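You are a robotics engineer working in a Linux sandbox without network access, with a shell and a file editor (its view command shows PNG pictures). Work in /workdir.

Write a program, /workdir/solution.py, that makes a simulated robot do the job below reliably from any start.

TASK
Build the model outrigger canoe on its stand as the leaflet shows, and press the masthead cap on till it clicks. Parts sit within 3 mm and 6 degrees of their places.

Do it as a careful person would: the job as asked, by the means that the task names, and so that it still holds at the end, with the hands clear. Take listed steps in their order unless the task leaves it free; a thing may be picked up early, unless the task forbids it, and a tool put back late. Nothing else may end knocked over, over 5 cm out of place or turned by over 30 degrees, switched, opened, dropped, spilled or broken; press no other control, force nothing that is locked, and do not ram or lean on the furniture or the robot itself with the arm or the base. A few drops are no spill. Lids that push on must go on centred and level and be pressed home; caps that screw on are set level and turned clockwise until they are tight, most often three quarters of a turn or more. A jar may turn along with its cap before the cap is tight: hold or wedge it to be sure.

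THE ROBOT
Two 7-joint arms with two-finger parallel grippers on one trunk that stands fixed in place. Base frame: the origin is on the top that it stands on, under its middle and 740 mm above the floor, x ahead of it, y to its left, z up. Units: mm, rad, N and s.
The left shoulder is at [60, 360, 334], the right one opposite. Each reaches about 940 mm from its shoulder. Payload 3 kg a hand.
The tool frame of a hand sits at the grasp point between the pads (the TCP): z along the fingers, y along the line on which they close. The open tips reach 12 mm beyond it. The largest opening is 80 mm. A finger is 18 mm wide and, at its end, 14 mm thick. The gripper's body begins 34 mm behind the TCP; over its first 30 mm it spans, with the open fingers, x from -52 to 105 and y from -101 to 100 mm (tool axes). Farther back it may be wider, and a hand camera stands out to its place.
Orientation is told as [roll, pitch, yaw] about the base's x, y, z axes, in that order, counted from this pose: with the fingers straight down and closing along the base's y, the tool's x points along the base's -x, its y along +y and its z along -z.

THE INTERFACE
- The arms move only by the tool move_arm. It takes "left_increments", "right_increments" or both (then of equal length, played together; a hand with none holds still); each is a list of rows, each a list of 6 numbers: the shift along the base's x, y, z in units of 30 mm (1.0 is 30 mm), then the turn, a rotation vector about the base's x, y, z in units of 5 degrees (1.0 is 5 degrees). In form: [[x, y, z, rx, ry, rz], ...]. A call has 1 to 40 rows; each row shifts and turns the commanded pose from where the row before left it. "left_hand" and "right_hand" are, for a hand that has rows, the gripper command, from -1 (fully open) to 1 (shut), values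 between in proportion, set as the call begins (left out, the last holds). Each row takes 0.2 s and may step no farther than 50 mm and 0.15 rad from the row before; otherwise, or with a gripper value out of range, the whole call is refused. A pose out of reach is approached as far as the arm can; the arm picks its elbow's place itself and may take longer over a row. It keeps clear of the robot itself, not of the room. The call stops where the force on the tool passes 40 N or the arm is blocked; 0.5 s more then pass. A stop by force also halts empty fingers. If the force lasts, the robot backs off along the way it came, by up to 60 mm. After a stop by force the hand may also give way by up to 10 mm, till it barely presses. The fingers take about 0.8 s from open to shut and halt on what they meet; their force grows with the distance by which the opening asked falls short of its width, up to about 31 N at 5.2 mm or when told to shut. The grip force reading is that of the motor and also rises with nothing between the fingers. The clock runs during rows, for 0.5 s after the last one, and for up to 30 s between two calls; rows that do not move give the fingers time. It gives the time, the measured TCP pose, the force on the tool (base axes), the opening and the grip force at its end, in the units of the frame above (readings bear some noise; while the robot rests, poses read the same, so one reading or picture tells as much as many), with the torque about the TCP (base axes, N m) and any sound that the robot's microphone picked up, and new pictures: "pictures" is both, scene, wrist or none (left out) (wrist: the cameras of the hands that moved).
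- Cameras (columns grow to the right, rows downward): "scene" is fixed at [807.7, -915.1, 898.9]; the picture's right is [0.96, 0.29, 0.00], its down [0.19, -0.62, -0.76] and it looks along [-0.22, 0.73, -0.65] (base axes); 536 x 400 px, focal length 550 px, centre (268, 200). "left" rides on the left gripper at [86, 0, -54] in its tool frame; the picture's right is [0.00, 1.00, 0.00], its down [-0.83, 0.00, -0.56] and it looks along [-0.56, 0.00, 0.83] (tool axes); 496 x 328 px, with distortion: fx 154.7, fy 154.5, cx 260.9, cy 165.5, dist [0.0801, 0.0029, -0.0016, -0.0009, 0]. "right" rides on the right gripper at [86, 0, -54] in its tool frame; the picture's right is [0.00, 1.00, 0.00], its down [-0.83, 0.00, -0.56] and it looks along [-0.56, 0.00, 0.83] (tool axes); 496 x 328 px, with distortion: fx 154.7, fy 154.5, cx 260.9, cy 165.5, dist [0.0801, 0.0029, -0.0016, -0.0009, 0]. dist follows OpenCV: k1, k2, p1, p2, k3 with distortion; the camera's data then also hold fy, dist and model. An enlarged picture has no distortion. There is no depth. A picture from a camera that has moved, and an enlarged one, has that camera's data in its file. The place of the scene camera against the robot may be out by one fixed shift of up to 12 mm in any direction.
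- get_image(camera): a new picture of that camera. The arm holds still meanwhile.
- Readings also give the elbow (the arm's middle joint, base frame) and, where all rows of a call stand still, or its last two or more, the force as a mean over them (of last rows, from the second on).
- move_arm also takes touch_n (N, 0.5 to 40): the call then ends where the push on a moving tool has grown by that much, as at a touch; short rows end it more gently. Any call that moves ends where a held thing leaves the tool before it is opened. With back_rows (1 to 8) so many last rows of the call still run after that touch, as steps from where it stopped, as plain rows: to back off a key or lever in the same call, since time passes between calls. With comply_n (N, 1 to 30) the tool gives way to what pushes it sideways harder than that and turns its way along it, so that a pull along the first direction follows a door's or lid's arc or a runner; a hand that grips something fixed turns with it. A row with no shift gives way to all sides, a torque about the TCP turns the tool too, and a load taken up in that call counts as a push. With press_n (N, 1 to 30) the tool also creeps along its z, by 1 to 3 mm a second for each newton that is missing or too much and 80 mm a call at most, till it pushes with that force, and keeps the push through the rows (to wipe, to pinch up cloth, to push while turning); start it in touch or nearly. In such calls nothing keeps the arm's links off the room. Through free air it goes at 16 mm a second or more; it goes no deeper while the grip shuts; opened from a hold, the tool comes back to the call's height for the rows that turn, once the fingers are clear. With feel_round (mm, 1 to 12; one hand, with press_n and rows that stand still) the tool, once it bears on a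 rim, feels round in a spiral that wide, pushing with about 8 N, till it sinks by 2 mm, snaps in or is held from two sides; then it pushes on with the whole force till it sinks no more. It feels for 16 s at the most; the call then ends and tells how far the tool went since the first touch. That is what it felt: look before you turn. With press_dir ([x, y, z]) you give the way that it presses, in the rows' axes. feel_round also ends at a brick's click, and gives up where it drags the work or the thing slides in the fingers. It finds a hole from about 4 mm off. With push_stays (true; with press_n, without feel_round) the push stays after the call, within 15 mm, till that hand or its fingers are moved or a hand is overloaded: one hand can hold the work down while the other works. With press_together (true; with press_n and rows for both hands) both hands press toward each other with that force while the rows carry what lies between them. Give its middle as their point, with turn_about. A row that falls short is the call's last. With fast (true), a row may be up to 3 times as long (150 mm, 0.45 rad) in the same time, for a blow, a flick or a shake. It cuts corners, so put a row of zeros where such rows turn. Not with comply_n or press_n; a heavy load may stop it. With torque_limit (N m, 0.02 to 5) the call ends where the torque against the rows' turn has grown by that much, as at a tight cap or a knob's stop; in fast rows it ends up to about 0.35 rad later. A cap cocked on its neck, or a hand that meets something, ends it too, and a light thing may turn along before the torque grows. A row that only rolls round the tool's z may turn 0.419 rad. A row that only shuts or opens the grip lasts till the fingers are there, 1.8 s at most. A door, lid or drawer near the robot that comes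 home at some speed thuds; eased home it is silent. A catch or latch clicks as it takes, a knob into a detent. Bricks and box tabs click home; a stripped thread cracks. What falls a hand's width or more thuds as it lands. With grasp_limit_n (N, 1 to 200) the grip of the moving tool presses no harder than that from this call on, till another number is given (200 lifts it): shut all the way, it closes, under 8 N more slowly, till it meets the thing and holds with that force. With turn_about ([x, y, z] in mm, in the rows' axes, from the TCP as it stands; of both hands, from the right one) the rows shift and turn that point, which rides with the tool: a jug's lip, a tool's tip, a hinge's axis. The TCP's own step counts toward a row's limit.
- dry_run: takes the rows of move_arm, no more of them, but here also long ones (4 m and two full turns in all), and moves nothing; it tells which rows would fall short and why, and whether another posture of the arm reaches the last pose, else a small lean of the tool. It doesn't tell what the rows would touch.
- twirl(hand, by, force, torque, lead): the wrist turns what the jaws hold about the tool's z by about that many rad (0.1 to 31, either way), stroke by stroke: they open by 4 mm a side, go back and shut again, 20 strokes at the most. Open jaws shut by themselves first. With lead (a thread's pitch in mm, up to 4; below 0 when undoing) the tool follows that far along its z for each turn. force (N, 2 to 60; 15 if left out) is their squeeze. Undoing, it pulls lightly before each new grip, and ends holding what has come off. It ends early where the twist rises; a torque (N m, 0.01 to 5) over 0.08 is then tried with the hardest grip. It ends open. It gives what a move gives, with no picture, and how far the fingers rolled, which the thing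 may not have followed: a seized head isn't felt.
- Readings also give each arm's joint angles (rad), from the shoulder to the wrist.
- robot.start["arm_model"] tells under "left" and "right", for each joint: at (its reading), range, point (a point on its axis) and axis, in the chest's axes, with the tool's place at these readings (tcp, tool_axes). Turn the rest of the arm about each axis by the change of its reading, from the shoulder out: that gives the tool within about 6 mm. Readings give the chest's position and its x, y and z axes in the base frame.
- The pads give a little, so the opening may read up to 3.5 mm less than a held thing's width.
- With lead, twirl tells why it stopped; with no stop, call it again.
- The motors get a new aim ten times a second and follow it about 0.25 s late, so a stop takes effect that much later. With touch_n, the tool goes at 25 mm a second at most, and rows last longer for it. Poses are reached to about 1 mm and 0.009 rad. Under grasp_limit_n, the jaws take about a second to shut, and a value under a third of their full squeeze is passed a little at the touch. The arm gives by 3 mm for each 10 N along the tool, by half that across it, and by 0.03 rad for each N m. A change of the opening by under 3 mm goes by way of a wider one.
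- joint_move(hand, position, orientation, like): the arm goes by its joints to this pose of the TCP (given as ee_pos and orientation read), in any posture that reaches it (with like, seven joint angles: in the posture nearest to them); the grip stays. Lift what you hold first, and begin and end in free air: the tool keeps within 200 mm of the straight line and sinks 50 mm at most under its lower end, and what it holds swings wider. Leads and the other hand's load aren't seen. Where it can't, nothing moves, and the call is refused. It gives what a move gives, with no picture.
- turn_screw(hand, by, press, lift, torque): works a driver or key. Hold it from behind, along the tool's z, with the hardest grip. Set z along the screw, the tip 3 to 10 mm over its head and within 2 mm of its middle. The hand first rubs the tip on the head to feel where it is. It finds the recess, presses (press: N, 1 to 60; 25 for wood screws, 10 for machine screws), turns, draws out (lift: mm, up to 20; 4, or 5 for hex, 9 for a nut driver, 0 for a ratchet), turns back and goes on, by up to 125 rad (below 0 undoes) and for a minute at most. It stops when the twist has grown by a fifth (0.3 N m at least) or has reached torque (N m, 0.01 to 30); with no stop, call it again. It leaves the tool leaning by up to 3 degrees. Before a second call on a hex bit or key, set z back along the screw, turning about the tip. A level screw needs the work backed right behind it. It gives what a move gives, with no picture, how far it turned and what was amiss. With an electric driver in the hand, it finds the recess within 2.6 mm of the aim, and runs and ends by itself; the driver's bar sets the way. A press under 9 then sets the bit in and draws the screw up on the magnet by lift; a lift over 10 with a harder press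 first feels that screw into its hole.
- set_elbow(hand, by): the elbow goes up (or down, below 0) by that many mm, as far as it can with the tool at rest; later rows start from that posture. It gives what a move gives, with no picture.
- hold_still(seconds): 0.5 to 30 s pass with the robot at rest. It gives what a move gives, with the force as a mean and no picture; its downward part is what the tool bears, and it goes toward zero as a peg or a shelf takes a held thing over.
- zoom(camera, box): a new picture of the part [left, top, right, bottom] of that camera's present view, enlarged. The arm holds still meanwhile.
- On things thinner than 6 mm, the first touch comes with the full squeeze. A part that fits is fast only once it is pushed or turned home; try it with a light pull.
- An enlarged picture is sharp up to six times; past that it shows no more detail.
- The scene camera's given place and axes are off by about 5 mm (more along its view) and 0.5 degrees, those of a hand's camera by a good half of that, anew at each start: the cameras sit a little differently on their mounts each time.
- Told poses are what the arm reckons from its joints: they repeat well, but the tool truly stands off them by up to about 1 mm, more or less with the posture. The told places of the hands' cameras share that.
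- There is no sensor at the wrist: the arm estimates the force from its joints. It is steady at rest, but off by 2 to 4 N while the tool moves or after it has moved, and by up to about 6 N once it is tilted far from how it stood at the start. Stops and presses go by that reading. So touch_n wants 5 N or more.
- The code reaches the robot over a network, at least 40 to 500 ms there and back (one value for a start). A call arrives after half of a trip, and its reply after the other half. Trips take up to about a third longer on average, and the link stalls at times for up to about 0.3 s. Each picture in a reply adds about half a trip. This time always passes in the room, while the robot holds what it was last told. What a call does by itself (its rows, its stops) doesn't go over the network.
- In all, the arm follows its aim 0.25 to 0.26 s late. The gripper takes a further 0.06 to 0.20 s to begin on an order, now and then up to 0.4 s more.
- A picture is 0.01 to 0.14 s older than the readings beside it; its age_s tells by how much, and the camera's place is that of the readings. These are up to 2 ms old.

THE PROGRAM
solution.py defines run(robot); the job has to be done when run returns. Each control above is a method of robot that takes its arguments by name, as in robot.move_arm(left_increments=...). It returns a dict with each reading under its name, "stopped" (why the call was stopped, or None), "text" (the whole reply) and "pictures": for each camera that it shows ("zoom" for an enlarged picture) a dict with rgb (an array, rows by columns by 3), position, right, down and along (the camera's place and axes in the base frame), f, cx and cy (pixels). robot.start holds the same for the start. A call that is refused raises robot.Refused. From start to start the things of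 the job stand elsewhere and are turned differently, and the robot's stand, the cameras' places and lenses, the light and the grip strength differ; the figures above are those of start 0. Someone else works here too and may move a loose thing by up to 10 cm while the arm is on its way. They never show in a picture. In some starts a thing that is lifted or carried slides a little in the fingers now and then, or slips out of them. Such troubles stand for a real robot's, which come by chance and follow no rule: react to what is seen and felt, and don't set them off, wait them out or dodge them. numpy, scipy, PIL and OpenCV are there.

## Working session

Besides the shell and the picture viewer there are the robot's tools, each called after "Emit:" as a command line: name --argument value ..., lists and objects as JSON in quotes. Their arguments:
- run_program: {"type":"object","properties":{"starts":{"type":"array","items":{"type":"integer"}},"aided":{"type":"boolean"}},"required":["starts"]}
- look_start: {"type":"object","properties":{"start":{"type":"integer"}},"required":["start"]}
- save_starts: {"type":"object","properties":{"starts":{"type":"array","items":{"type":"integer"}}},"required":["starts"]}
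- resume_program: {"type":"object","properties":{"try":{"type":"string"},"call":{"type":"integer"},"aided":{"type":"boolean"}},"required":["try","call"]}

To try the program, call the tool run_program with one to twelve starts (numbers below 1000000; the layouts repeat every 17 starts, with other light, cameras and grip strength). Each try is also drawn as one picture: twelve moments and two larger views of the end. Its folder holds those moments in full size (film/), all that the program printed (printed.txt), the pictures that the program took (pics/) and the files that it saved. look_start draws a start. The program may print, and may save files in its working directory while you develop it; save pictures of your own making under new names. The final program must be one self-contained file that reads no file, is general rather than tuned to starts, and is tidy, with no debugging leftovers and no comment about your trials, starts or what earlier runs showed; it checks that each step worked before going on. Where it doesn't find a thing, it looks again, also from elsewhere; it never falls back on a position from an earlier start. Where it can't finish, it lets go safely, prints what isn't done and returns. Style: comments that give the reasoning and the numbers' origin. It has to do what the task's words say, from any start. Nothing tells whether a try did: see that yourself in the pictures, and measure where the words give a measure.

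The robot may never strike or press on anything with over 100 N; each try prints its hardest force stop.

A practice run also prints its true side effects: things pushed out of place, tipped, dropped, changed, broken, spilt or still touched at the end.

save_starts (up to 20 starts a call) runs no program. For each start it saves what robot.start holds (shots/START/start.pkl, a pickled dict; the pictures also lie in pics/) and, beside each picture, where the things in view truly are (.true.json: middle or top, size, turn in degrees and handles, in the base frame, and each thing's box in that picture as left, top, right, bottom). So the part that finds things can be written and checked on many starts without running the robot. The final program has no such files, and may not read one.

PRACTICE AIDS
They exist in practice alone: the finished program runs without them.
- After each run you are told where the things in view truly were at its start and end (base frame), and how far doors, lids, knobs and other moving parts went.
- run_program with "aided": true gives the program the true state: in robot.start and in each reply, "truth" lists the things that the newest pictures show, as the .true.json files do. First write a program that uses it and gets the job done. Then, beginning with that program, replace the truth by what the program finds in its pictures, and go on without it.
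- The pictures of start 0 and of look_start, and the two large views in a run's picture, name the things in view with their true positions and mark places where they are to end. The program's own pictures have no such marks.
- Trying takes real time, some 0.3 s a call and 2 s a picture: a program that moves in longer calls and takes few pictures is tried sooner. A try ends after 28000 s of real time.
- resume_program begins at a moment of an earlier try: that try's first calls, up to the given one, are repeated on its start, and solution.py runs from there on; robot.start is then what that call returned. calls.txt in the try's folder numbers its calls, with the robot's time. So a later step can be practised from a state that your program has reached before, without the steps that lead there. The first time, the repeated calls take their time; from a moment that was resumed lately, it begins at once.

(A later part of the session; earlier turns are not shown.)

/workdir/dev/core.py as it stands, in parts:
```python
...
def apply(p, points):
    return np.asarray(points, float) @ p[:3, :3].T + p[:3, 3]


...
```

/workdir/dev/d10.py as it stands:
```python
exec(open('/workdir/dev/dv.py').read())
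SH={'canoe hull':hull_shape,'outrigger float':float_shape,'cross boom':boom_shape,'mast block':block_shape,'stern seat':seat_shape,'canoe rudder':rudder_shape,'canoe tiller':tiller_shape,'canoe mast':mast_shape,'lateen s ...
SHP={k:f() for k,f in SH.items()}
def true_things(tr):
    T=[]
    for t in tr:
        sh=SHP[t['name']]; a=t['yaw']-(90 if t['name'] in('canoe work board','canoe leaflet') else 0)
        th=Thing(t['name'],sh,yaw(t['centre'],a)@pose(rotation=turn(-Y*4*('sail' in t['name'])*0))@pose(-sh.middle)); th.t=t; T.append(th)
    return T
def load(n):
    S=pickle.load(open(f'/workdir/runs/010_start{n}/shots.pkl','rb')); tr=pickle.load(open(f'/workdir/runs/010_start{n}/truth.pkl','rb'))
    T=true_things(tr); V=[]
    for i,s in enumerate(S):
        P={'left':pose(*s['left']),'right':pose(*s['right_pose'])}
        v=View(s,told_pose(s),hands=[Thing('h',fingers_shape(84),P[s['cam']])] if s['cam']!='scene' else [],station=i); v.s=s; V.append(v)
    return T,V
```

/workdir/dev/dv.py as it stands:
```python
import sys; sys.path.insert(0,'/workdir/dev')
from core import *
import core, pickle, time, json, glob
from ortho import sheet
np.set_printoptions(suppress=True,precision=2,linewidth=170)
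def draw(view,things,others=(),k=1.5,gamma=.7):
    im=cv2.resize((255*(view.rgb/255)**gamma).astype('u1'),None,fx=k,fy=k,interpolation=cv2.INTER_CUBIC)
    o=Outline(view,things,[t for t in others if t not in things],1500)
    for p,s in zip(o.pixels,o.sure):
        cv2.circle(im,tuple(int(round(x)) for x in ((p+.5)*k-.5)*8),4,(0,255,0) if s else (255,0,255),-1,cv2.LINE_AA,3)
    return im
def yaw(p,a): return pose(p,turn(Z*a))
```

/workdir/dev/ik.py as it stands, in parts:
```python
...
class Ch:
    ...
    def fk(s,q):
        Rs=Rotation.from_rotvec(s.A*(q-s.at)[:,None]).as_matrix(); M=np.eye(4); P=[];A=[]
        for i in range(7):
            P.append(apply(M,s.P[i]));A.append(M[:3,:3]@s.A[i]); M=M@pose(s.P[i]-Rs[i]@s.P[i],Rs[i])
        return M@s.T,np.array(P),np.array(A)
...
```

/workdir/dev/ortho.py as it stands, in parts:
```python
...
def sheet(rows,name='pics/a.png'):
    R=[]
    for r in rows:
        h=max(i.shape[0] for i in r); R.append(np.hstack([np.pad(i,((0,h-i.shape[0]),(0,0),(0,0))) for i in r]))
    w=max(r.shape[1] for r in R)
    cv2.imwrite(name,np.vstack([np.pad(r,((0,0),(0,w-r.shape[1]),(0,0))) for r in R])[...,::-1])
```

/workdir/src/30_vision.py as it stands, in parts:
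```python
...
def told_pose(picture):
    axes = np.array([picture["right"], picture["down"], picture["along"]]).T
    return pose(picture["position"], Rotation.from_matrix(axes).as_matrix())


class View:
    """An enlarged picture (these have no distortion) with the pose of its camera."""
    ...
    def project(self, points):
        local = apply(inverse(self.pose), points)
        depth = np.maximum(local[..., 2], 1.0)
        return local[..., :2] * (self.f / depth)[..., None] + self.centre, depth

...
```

```bash
cd /workdir && cat dev/ortho.py; ls shots shots/0 shots/0/pics runs/010_start0 runs/008_start5 start0/pics; python3 - <<'E'
import pickle,json,glob
s=pickle.load(open('shots/0/start.pkl','rb'))
print(s.keys())
print(s['arm_model'])
for k,v in s['pictures'].items(): print(k,{a:b for a,b in v.items() if a!='rgb'})
f=glob.glob('shots/0/pics/*scene*.true.json')[0]
for t in json.load(open(f))[:3] if isinstance(json.load(open(f)),list) else [json.load(open(f))]: print(str(t)[:900])
E
cat solution.py
```

```text
import pickle,numpy as np,cv2
def proj(s,P):
    q=(P-s['position'])@np.array([s['right'],s['down'],s['along']]).T
    return q[...,:2]/q[...,2:]*s['f']+[s['cx']-.5,s['cy']-.5]
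def ortho(s,o,a,b,ra,rb,sc,grid=10,gamma=.7):
    u=np.arange(ra[0]*sc,ra[1]*sc)/sc; v=np.arange(rb[0]*sc,rb[1]*sc)/sc
    P=np.array(o)+u[None,:,None]*np.array(a)+v[:,None,None]*np.array(b)
    m=proj(s,P).astype('f4'); im=cv2.remap(s['rgb'],m[...,0],m[...,1],cv2.INTER_CUBIC)
    im=(255*(im/255.)**gamma).astype('u1')
    for i in range(-400,400,grid):
        x=int(round((i-ra[0])*sc)); y=int(round((i-rb[0])*sc))
        cv2.putText(im,str(i),(x-8,10),0,.35,(255,255,255)); cv2.putText(im,str(i),(0,y+3),0,.35,(255,255,255))
        for j in range(-400,400,grid):
            cv2.drawMarker(im,(x,int(round((j-rb[0])*sc))),(0,255,0),cv2.MARKER_CROSS,4)
    return im
def sheet(rows,name='pics/a.png'):
    R=[]
    for r in rows:
        h=max(i.shape[0] for i in r); R.append(np.hstack([np.pad(i,((0,h-i.shape[0]),(0,0),(0,0))) for i in r]))
    w=max(r.shape[1] for r in R)
    cv2.imwrite(name,np.vstack([np.pad(r,((0,0),(0,w-r.shape[1]),(0,0))) for r in R])[...,::-1])
runs/008_start5:
calls.txt
film
film.png
pics
printed.txt
shots.pkl
solution.py

runs/010_start0:
calls.txt
dry.txt
film
film.png
log.pkl
pics
printed.txt
shots.pkl
solution.py
truth.pkl

shots:
0
1
10
1000
11
12
13
14
15
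16
17
19
2
3
34
36
4
5
56789
6
7
8
9

shots/0:
pics
start.pkl

shots/0/pics:
000_left.json
000_left.png
000_left.true.json
000_right.json
000_right.png
000_right.true.json
000_scene.json
000_scene.png
000_scene.true.json

start0/pics:
000_left.json
000_left.png
000_right.json
000_right.png
000_scene.json
000_scene.png
dict_keys(['stopped', 'text', 'clock', 'left_ee_pos', 'left_orientation', 'left_force', 'left_torque', 'left_finger_gap', 'left_grip_force', 'left_joint angles', 'left_elbow', 'right_ee_pos', 'right_orientation', 'right_force', 'right_torque', 'right_finger_gap', 'right_grip_force', 'right_joint angles', 'right_elbow', 'chest position', 'chest axes', 'pictures', 'arm_model'])
{'left': {'at': [0.02775, -0.19914, 0.19495, 2.51101, 0.05253, 0.82694, 0.18256], 'range': [[-2.86234, 2.86234], [-1.72788, 1.72788], [-2.86234, 2.86234], [0.10472, 3.03687], [-2.86234, 2.86234], [-0.57596, 3.12414], [-3.64774, 2.07694]], 'point': [[60.0, 360.0, 0.0], [60.0, 360.0, 0.0], [-2.5, 361.7, 309.8], [76.4, 343.6, 325.8], [408.2, 277.6, 126.3], [408.2, 277.6, 126.3], [494.7, 261.5, 19.3]], 'axis': [[0.0, 0.0, -1.0], [0.0277, 0.9996, 0.0], [0.1977, -0.0055, -0.9803], [0.217, 0.9754, 0.0383], [-0.7233, 0.1343, 0.6774], [0.1822, 0.9833, -0.0004], [0.0004, 0.0003, 1.0]], 'slides': [False, False, False, False, False, False, False], 'tcp': [494.7, 261.5, -80.7], 'tool_axes': [[-1.0, 0.0007, 0.0004], [0.0007, 1.0, -0.0003], [-0.0004, -0.0003, -1.0]]}, 'right': {'at': [0.38851, 0.24068, 0.05812, 1.91358, -0.01658, 0.98803, 0.45413], 'range': [[-2.86234, 2.86234], [-1.72788, 1.72788], [-2.86234, 2.86234], [0.10472, 3.03687], [-2.86234, 2.86234], [-0.57596, 3.12414], [-3.64774, 2.07694]], 'point': [[60.0, -360.0, 0.0], [60.0, -360.0, 0.0], [129.7, -331.5, 306.9], [201.9, -296.7, 287.3],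 [531.4, -137.4, 144.8], [531.4, -137.4, 144.8], [610.5, -98.8, 37.8]], 'axis': [[0.0, 0.0, 1.0], [-0.3788, 0.9255, 0.0], [0.2205, 0.0903, 0.9712], [-0.4304, 0.9025, 0.0138], [0.7502, 0.3662, -0.5505], [-0.4387, 0.8987, 0.0], [-0.0002, -0.0001, -1.0]], 'slides': [False, False, False, False, False, False, False], 'tcp': [610.4, -98.8, -62.2], 'tool_axes': [[-1.0, 0.0001, 0.0002], [0.0001, 1.0, -0.0001], [-0.0002, -0.0001, -1.0]]}}
scene {'position': array([ 807.7, -915.1,  898.9]), 'right': array([0.957 , 0.2902, 0.    ]), 'down': array([ 0.1872, -0.6174, -0.764 ]), 'along': array([-0.2217,  0.7312, -0.6452]), 'f': 549.5, 'cx': 268.0, 'cy': 200.0, 'age_s': 0.096}
right {'position': array([524.2, -98.3, 326.6]), 'right': array([-1.7e-03,  1.0e+00, -1.0e-04]), 'down': array([0.8269, 0.0015, 0.5624]), 'along': array([ 0.5624,  0.0009, -0.8269]), 'f': 154.7, 'cx': 260.9, 'cy': 165.5, 'fy': 154.5, 'dist': array([ 0.0801,  0.0029, -0.0016, -0.0009,  0.    ]), 'model': 'radial', 'age_s': 0.123}
left {'position': array([408.5, 261.7, 305.3]), 'right': array([-8.e-04,  1.e+00, -3.e-04]), 'down': array([8.270e-01, 8.000e-04, 5.623e-01]), 'along': array([ 5.623e-01,  3.000e-04, -8.270e-01]), 'f': 154.7, 'cx': 260.9, 'cy': 165.5, 'fy': 154.5, 'dist': array([ 0.0801,  0.0029, -0.0016, -0.0009,  0.    ]), 'model': 'radial', 'age_s': 0.109}
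{'time_s': 0.0, 'things': [{'name': 'canoe hull', 'centre': [335.0, -47.0, 42.0], 'size': [326.0, 46.0, 60.0], 'yaw': 90.0, 'tilt': 0, 'foot_top_z': [12.0, 72.0], 'box': [141, 165, 204, 264]}, {'name': 'outrigger float', 'centre': [520.0, 235.0, 41.0], 'size': [196.0, 20.0, 57.0], 'yaw': 180.0, 'tilt': 0, 'foot_top_z': [12.0, 69.0], 'box': [251, 152, 322, 174]}, {'name': 'cross boom', 'centre': [525.0, -245.0, 24.0], 'size': [188.0, 14.0, 9.0], 'yaw': 180.0, 'tilt': 0, 'foot_top_z': [19.0, 28.0], 'box': [179, 289, 270, 319]}, {'name': 'outrigger float', 'centre': [524.0, 440.0, 29.0], 'size': [196.0, 20.0, 57.0], 'yaw': -158.0, 'tilt': 0, 'foot_top_z': [0.0, 57.0], 'box': [310, 116, 339, 133]}, {'name': 'cross boom', 'centre': [525.0, -295.0, 24.0], 'size': [188.0, 14.0, 9.0], 'yaw': 180.0, 'tilt': 0, 'foot_top_z': [19.0, 28.0], 'box': [169, 307, 263, 339]}, {'name': 'mast block', 'centr
import sys; sys.path.insert(0,'/workdir/dev')
from basic import *
def run(robot):
    b=Bot(robot); tr=robot.start['truth']; pickle.dump(tr,open('truth.pkl','wb'))
    B=np.array([t['centre'] for t in tr if t['name']=='canoe mast'][0])-[70,332,93]
    log=[]
    def both(pl,pr,Rl=R0,Rr=R0):
        for h,p,R in (('left',pl,Rl),('right',pr,Rr)):
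            b.go(h,p,R); log.append((h,b.cmd[h],b.last[h+'_joint angles']))
    both([400,B[1]+330,360],[400,B[1]-330,360])
    b.snap('scene','scene',box=[0,0,536,400])
    for h,s in (('left',1),('right',-1)):
        b.snap(h,'wide',box=[0,0,496,328]); b.snap(h,'near',at=B+[-60,s*330,0],zoom=2.2); b.snap(h,'mid',at=B+[0,s*100,0],zoom=2.2)
    rg=np.random.default_rng(int(abs(robot.start['left_ee_pos'][0])*10))
    for t in tr:
        c=np.array(t['centre']); h='left' if c[1]>B[1] else 'right'
        if t['name'] in('canoe work board','canoe leaflet'): continue
        if t['name']=='cross boom' and c[1]<B[1]-280: continue
        for yw in (0,70 if h=='right' else -40):
            R=Rz(yw)@R0; z=260 if h=='left' or (c[0]<B[0]-100 and c[1]>B[1]-300) else 150
            C=np.r_[c[:2],z+54]+R[:,0]*rg.uniform(20,60); p=C-R@[86,0,-54]; p[0]=max(p[0],390)
            b.go(h,p,R); log.append((h,b.cmd[h],b.last[h+'_joint angles']))
            d=np.linalg.norm(p+R@[86,0,-54]-c)
            b.snap(h,t['name'],at=c,zoom=float(np.clip(d*1.7/(max(t['size'])+30),1.3,6)))
        if abs(c[1]-B[1])<200: b.go(h,[450,B[1]+(330 if h=='left' else -330),330],R0); log.append((h,b.cmd[h],b.last[h+'_joint angles']))
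    b.save(); pickle.dump((robot.start['arm_model'],log),open('log.pkl','wb'))
    open('dry.txt','w').write(str(robot.dry_run(left_increments=[[2,0,0,0,0,0],[30,0,0,0,0,0]]))+'\n'+str(robot.dry_run(left_increments=[[2,0,0,0,0,0]])))
```

View /workdir/start0/pics/000_scene.png

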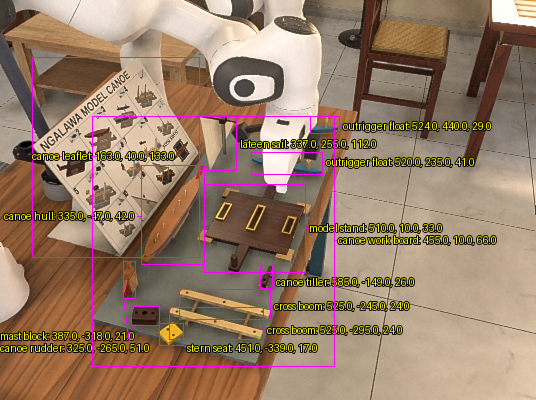

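```bash
cd /workdir && cat > dev/lay.py <<'E'
import json,glob,numpy as np
def truths(n):
    T={}
    for f in glob.glob(f'/workdir/shots/{n}/pics/*.true.json'):
        for t in json.load(open(f))['things']: T[t['name'],tuple(t['centre'])]=t
    return list(T.values())
if __name__=='__main__':
  for n in range(17):
    T=truths(n); B=[t for t in T if t['name']=='canoe work board'][0]['centre']; o=f'{n} B{int(B[0]),int(B[1])} '
    for t in sorted(T,key=lambda t:t['name']):
        c=np.array(t['centre'])-[B[0],B[1],0]; nm=t['name'].split()[-1]
        if nm in('block','seat','cap') or (nm=='float' and not(abs(c[0]-65)<2 and min(abs(c[1]-225),abs(c[1]-280))<2)) or (nm=='hull' and abs(c[0]+120)>2):
            o+=f"{nm}({c[0]:.0f},{c[1]:.0f},{c[2]:.0f} y{t['yaw']:.0f} t{t['tilt']:.0f}) "
        elif nm not in 'hull float boom rudder tiller mast sail stand board leaflet'.split(): o+='?'+t['name']
    print(o)
E
python3 dev/lay.py; cat runs/010_start0/dry.txt; tail -5 runs/010_start0/calls.txt | cut -c1-300
```

```text
0 B(455, 10) block(-68,-328,21 y15 t0) cap(-52,407,8 y-8 t132) float(69,430,29 y-158 t0) seat(-4,-349,17 y151 t0) 
1 B(555, -40) block(-105,-345,21 y-147 t0) cap(-17,276,21 y125 t0) float(57,376,29 y-4 t0) seat(-185,-312,12 y113 t19) 
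2 B(555, -140) block(-22,-385,9 y-4 t0) cap(-13,356,21 y34 t0) float(92,448,10 y-138 t90) seat(-187,-350,11 y113 t18) 
3 B(555, 10) block(-98,-369,18 y-117 t20) cap(131,406,7 y39 t88) seat(-9,-207,17 y-145 t0) 
4 B(505, -90) hull(-156,-57,42 y-87 t0) block(21,-379,16 y-145 t16) cap(-71,34,21 y72 t0) seat(47,-201,17 y-55 t0) 
5 B(555, -140) block(-124,-367,19 y100 t24) cap(-67,3,21 y-19 t0) float(-163,283,41 y-88 t0) float(150,310,41 y101 t0) seat(-53,-193,17 y-111 t0) 
6 B(555, -90) block(-157,-371,18 y-119 t19) cap(-64,198,21 y123 t0) seat(-219,-257,5 y13 t0) 
7 B(505, 10) block(110,-372,17 y-19 t22) cap(179,-58,9 y-129 t0) float(-17,345,41 y-108 t0) seat(-141,-415,5 y130 t0) 
8 B(505, 10) block(3,-373,15 y0 t27) cap(-70,260,21 y-96 t0) float(15,413,29 y26 t0) seat(-232,-277,5 y-49 t0) 
9 B(555, -90) block(135,-372,18 y-33 t20) cap(129,349,21 y89 t0) seat(-92,-370,12 y-97 t27) 
10 B(555, -40) block(-128,-355,21 y104 t0) cap(142,375,9 y-48 t0) seat(82,-204,17 y39 t0) 
11 B(505, 10) block(18,-401,9 y-173 t0) cap(186,294,9 y34 t0) seat(-68,-333,17 y-120 t0) 
12 B(555, 10) block(26,-201,21 y-48 t0) cap(40,387,9 y153 t0) float(127,407,30 y104 t3) seat(-233,-296,5 y-57 t0) 
13 B(555, 10) block(-139,-338,21 y39 t0) cap(78,373,8 y-176 t90) float(-36,388,30 y61 t5) seat(12,-195,17 y-174 t0) 
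14 B(555, -140) hull(-149,-57,42 y86 t0) block(45,-391,9 y-157 t0) cap(-70,149,21 y-71 t0) float(7,359,41 y79 t0) seat(127,-370,12 y-9 t25) 
15 B(555, 10) block(-37,-367,18 y164 t27) cap(24,243,21 y-7 t0) float(41,410,29 y154 t0) seat(-216,-322,5 y94 t0) 
16 B(505, 10) hull(-83,-70,42 y-90 t0) block(106,-384,15 y32 t23) cap(-82,329,21 y-176 t0) seat(-125,-341,17 y-25 t0) 
{'stopped': None, 'text': 'left hand would fall short: row 2 (row 2: the arm is stretched; short by 544.0 mm and 0.0 rad; no clear posture reaches the last pose from here)', 'left hand would fall short': 'row 2 (row 2: the arm is stretched; short by 544.0 mm and 0.0 rad; no clear posture reaches the last pose from here)', 'truth': [{'name': 'canoe hull', 'centre': [335.0, -47.0, 42.0], 'size': [326.0, 46.0, 60.0], 'yaw': 90.0, 'tilt': 0, 'foot_top_z': [12.0, 72.0]}, {'name': 'outrigger float', 'centre': [520.0, 235.0, 41.0], 'size': [196.0, 20.0, 57.0], 'yaw': 180.0, 'tilt': 0, 'foot_top_z': [12.0, 69.0]}, {'name': 'cross boom', 'centre': [525.0, -245.0, 24.0], 'size': [188.0, 14.0, 9.0], 'yaw': 180.0, 'tilt': 0, 'foot_top_z': [19.0, 28.0]}, {'name': 'outrigger float', 'centre': [524.0, 440.0, 29.0], 'size': [196.0, 20.0, 57.0], 'yaw': -158.0, 'tilt': 0, 'foot_top_z': [0.0, 57.0]}, {'name': 'cross boom', 'centre': [525.0, -295.0, 24.0], 'size': [188.0, 14.0, 9.0], 'yaw': 180.0, 'tilt': 0, 'foot_top_z': [19.0, 28.0]}, {'name': 'mast block', 'centre': [387.0, -318.0, 21.0], 'size': [48.0, 32.0, 18.0], 'yaw': 15.0, 'tilt': 0, 'foot_top_z': [12.0, 30.0]}, {'name': 'stern seat', 'centre': [451.0, -339.0, 17.0], 'size': [32.0, 34.0, 9.0], 'yaw': 151.0, 'tilt': 0, 'foot_top_z': [12.0, 21.0]}, {'name': 'canoe rudder', 'centre': [325.0, -265.0, 51.0], 'size': [42.0, 12.0, 71.0], 'yaw': 90.0, 'tilt': 0, 'foot_top_z':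 [15.0, 86.0]}, {'name': 'canoe tiller', 'centre': [585.0, -149.0, 26.0], 'size': [59.0, 13.0, 13.0], 'yaw': 90.0, 'tilt': 0, 'foot_top_z': [19.0, 32.0]}, {'name': 'canoe mast', 'centre': [525.0, 342.0, 93.0], 'size': [10.0, 10.0, 162.0], 'yaw': 90.0, 'tilt': 0, 'foot_top_z': [12.0, 174.0]}, {'name': 'lateen sail', 'centre': [337.0, 255.0, 112.0], 'size': [216.0, 22.0, 179.0], 'yaw': 90.0, 'tilt': 4, 'foot_top_z': [16.0, 207.0]}, {'name': 'masthead cap', 'centre': [403.0, 417.0, 8.0], 'size': [15.0, 15.0, 18.0], 'yaw': -8.0, 'tilt': 132, 'foot_top_z': [-4.0, 21.0]}], 'pictures': {}}
{'stopped': None, 'text': 'every row is in reach', 'every row is in reach': '', 'truth': [{'name': 'canoe hull', 'centre': [335.0, -47.0, 42.0], 'size': [326.0, 46.0, 60.0], 'yaw': 90.0, 'tilt': 0, 'foot_top_z': [12.0, 72.0]}, {'name': 'outrigger float', 'centre': [520.0, 235.0, 41.0], 'size': [196.0, 20.0, 57.0], 'yaw': 180.0, 'tilt': 0, 'foot_top_z': [12.0, 69.0]}, {'name': 'cross boom', 'centre': [525.0, -245.0, 24.0], 'size': [188.0, 14.0, 9.0], 'yaw': 180.0, 'tilt': 0, 'foot_top_z': [19.0, 28.0]}, {'name': 'outrigger float', 'centre': [524.0, 440.0, 29.0], 'size': [196.0, 20.0, 57.0], 'yaw': -158.0, 'tilt': 0, 'foot_top_z': [0.0, 57.0]}, {'name': 'cross boom', 'centre': [525.0, -295.0, 24.0], 'size': [188.0, 14.0, 9.0], 'yaw': 180.0, 'tilt': 0, 'foot_top_z': [19.0, 28.0]}, {'name': 'mast block', 'centre': [387.0, -318.0, 21.0], 'size': [48.0, 32.0, 18.0], 'yaw': 15.0, 'tilt': 0, 'foot_top_z': [12.0, 30.0]}, {'name': 'stern seat', 'centre': [451.0, -339.0, 17.0], 'size': [32.0, 34.0, 9.0], 'yaw': 151.0, 'tilt': 0, 'foot_top_z': [12.0, 21.0]}, {'name': 'canoe rudder', 'centre': [325.0, -265.0, 51.0], 'size': [42.0, 12.0, 71.0], 'yaw': 90.0, 'tilt': 0, 'foot_top_z': [15.0, 86.0]}, {'name':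 'canoe tiller', 'centre': [585.0, -149.0, 26.0], 'size': [59.0, 13.0, 13.0], 'yaw': 90.0, 'tilt': 0, 'foot_top_z': [19.0, 32.0]}, {'name': 'canoe mast', 'centre': [525.0, 342.0, 93.0], 'size': [10.0, 10.0, 162.0], 'yaw': 90.0, 'tilt': 0, 'foot_top_z': [12.0, 174.0]}, {'name': 'lateen sail', 'centre': [337.0, 255.0, 112.0], 'size': [216.0, 22.0, 179.0], 'yaw': 90.0, 'tilt': 4, 'foot_top_z': [16.0, 207.0]}, {'name': 'masthead cap', 'centre': [403.0, 417.0, 8.0], 'size': [15.0, 15.0, 18.0], 'yaw': -8.0, 'tilt': 132, 'foot_top_z': [-4.0, 21.0]}], 'pictures': {}}58 66.6 s move_arm
59 66.7 s zoom
60 69.6 s move_arm
61 69.7 s dry_run
62 69.7 s dry_run
```

```bash
cd /workdir && python3 - <<'E'
exec(open('dev/d10.py').read())
T,V=load(2)
print([(i,v.s['tag'],v.s['cam']) for i,v in enumerate(V)])
sheet([[v.s['rgb'] for v in V[1:4]],[v.s['rgb'] for v in V[4:7]],[V[0].s['rgb'],V[7].s['rgb'],V[8].s['rgb']]])
E
```

```text
[(0, 'scene', 'scene'), (1, 'wide', 'left'), (2, 'near', 'left'), (3, 'mid', 'left'), (4, 'wide', 'right'), (5, 'near', 'right'), (6, 'mid', 'right'), (7, 'canoe hull', 'right'), (8, 'canoe hull', 'right'), (9, 'outrigger float', 'left'), (10, 'outrigger float', 'left'), (11, 'cross boom', 'right'), (12, 'cross boom', 'right'), (13, 'outrigger float', 'left'), (14, 'outrigger float', 'left'), (15, 'mast block', 'right'), (16, 'mast block', 'right'), (17, 'stern seat', 'right'), (18, 'stern seat', 'right'), (19, 'canoe rudder', 'right'), (20, 'canoe rudder', 'right'), (21, 'canoe tiller', 'right'), (22, 'canoe tiller', 'right'), (23, 'canoe mast', 'left'), (24, 'canoe mast', 'left'), (25, 'lateen sail', 'left'), (26, 'lateen sail', 'left'), (27, 'masthead cap', 'left'), (28, 'masthead cap', 'left'), (29, 'model stand', 'right'), (30, 'model stand', 'right')]
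```

View /workdir/pics/a.png

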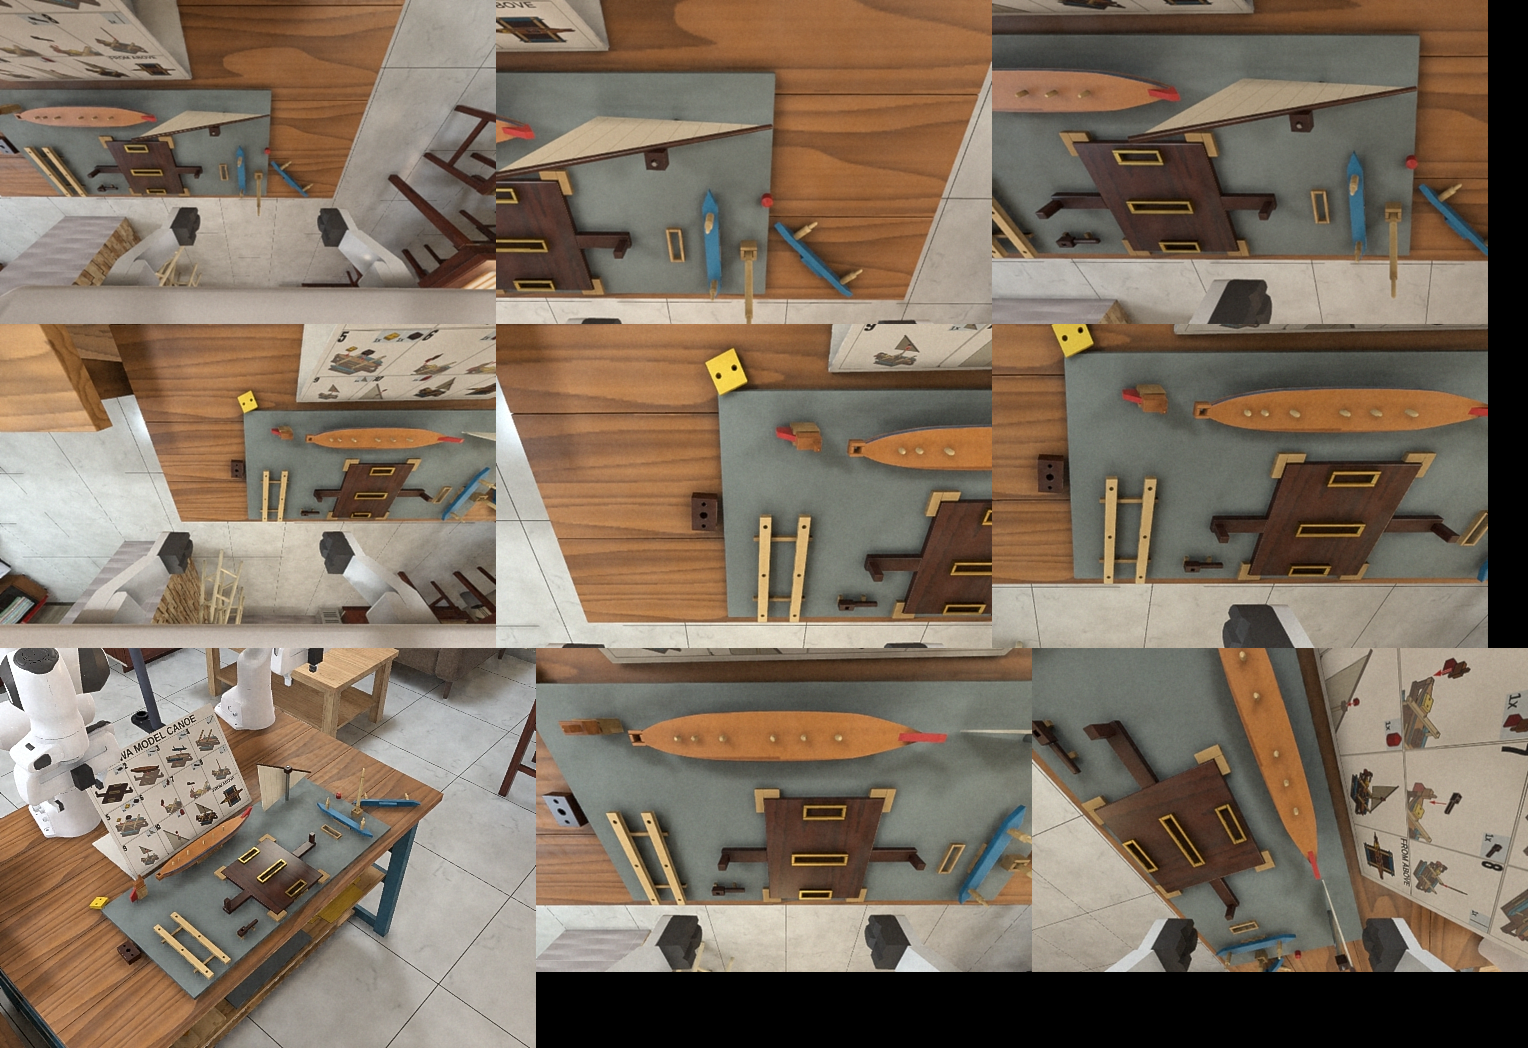

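```bash
cd /workdir && python3 - <<'E'
exec(open('dev/d10.py').read())
T,V=load(2)
st=pickle.load(open('shots/2/start.pkl','rb'))
for h in('left','right'): print({k:v for k,v in st['pictures'][h].items() if k in('f','fy','cx','cy','dist')})
for v in V[1:4]+V[9:11]+V[15:17]:
    s=v.s; c=st['pictures'][s['cam']]; k=s['f']/c['f']
    print(s['box'],s['rgb'].shape,round(k,3),'pinhole box',np.array([c['cx']-s['cx']/k,c['cy']-s['cy']/k,c['cx']+(496-s['cx'])/k,c['cy']+(s['rgb'].shape[0]-s['cy'])/k]))
src=open('dev/ik.py').read().split('for n in (2,)')[0]; exec(src)
ims=[]
for n in (0,2,3,7):
    st=pickle.load(open(f'shots/{n}/start.pkl','rb')); s=st['pictures']['scene']; v=View(s,told_pose(s)); im=cv2.resize(s['rgb'],None,fx=1.4,fy=1.4)
    for h in('left','right'):
        c=Ch(st['arm_model'][h]); M,P,A=c.fk(c.at); back=A[4]*np.sign(A[4]@(P[3]-P[4]))
        for a,b,r,col in [(P[1],P[2],65,0),(P[3]-55*A[3],P[3]+55*A[3],62,0),(P[4]+384*back,P[4],58,0),(P[4]+80*A[5],P[4]+70*A[5]+150*back,52,1),(P[4],apply(M,[0,0,-207]),55,2),(apply(M,[0,0,-140]),apply(M,[0,0,-250]),47,2)]:
            pts=[]
            for p in(a,b):
                u,d=v.project(p); an=np.linspace(0,6.28,30); pts.append(u+np.c_[np.cos(an),np.sin(an)]*r*v.f/d)
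            cv2.polylines(im,[cv2.convexHull((np.vstack(pts)*1.4).astype('i4'))],True,[(0,160,0),(255,0,0),(0,0,255)][col])
    for z in range(0,600,50):
        u,d=v.project(np.array([0,0,z])); cv2.circle(im,tuple((u*1.4).astype(int)),2,(255,0,255))
    ims.append(im)
sheet([ims[:2],ims[2:]])
E
```

```text
{'f': 154.7, 'cx': 260.9, 'cy': 165.5, 'fy': 154.5, 'dist': array([ 0.08,  0.  , -0.  , -0.  ,  0.  ])}
{'f': 154.7, 'cx': 260.9, 'cy': 165.5, 'fy': 154.5, 'dist': array([ 0.08,  0.  , -0.  , -0.  ,  0.  ])}
[0, 0, 496, 328] (324, 496, 3) 1.068 pinhole box [ 20.7   13.05 485.18 316.45]
[148, 61, 373, 210] (324, 496, 3) 2.235 pinhole box [149.82  64.75 371.71 209.7 ]
[72, 79, 298, 228] (324, 496, 3) 2.226 pinhole box [ 82.57  81.52 305.43 227.1 ]
[154, 27, 367, 168] (324, 496, 3) 2.412 pinhole box [157.97  34.34 363.58 168.65]
[152, 5, 368, 148] (324, 496, 3) 2.384 pinhole box [156.28  14.87 364.34 150.78]
[204, 75, 317, 149] (324, 496, 3) 4.442 pinhole box [204.8   76.85 316.46 149.79]
[203, 62, 317, 138] (324, 496, 3) 4.415 pinhole box [203.94  65.3  316.28 138.68]
```

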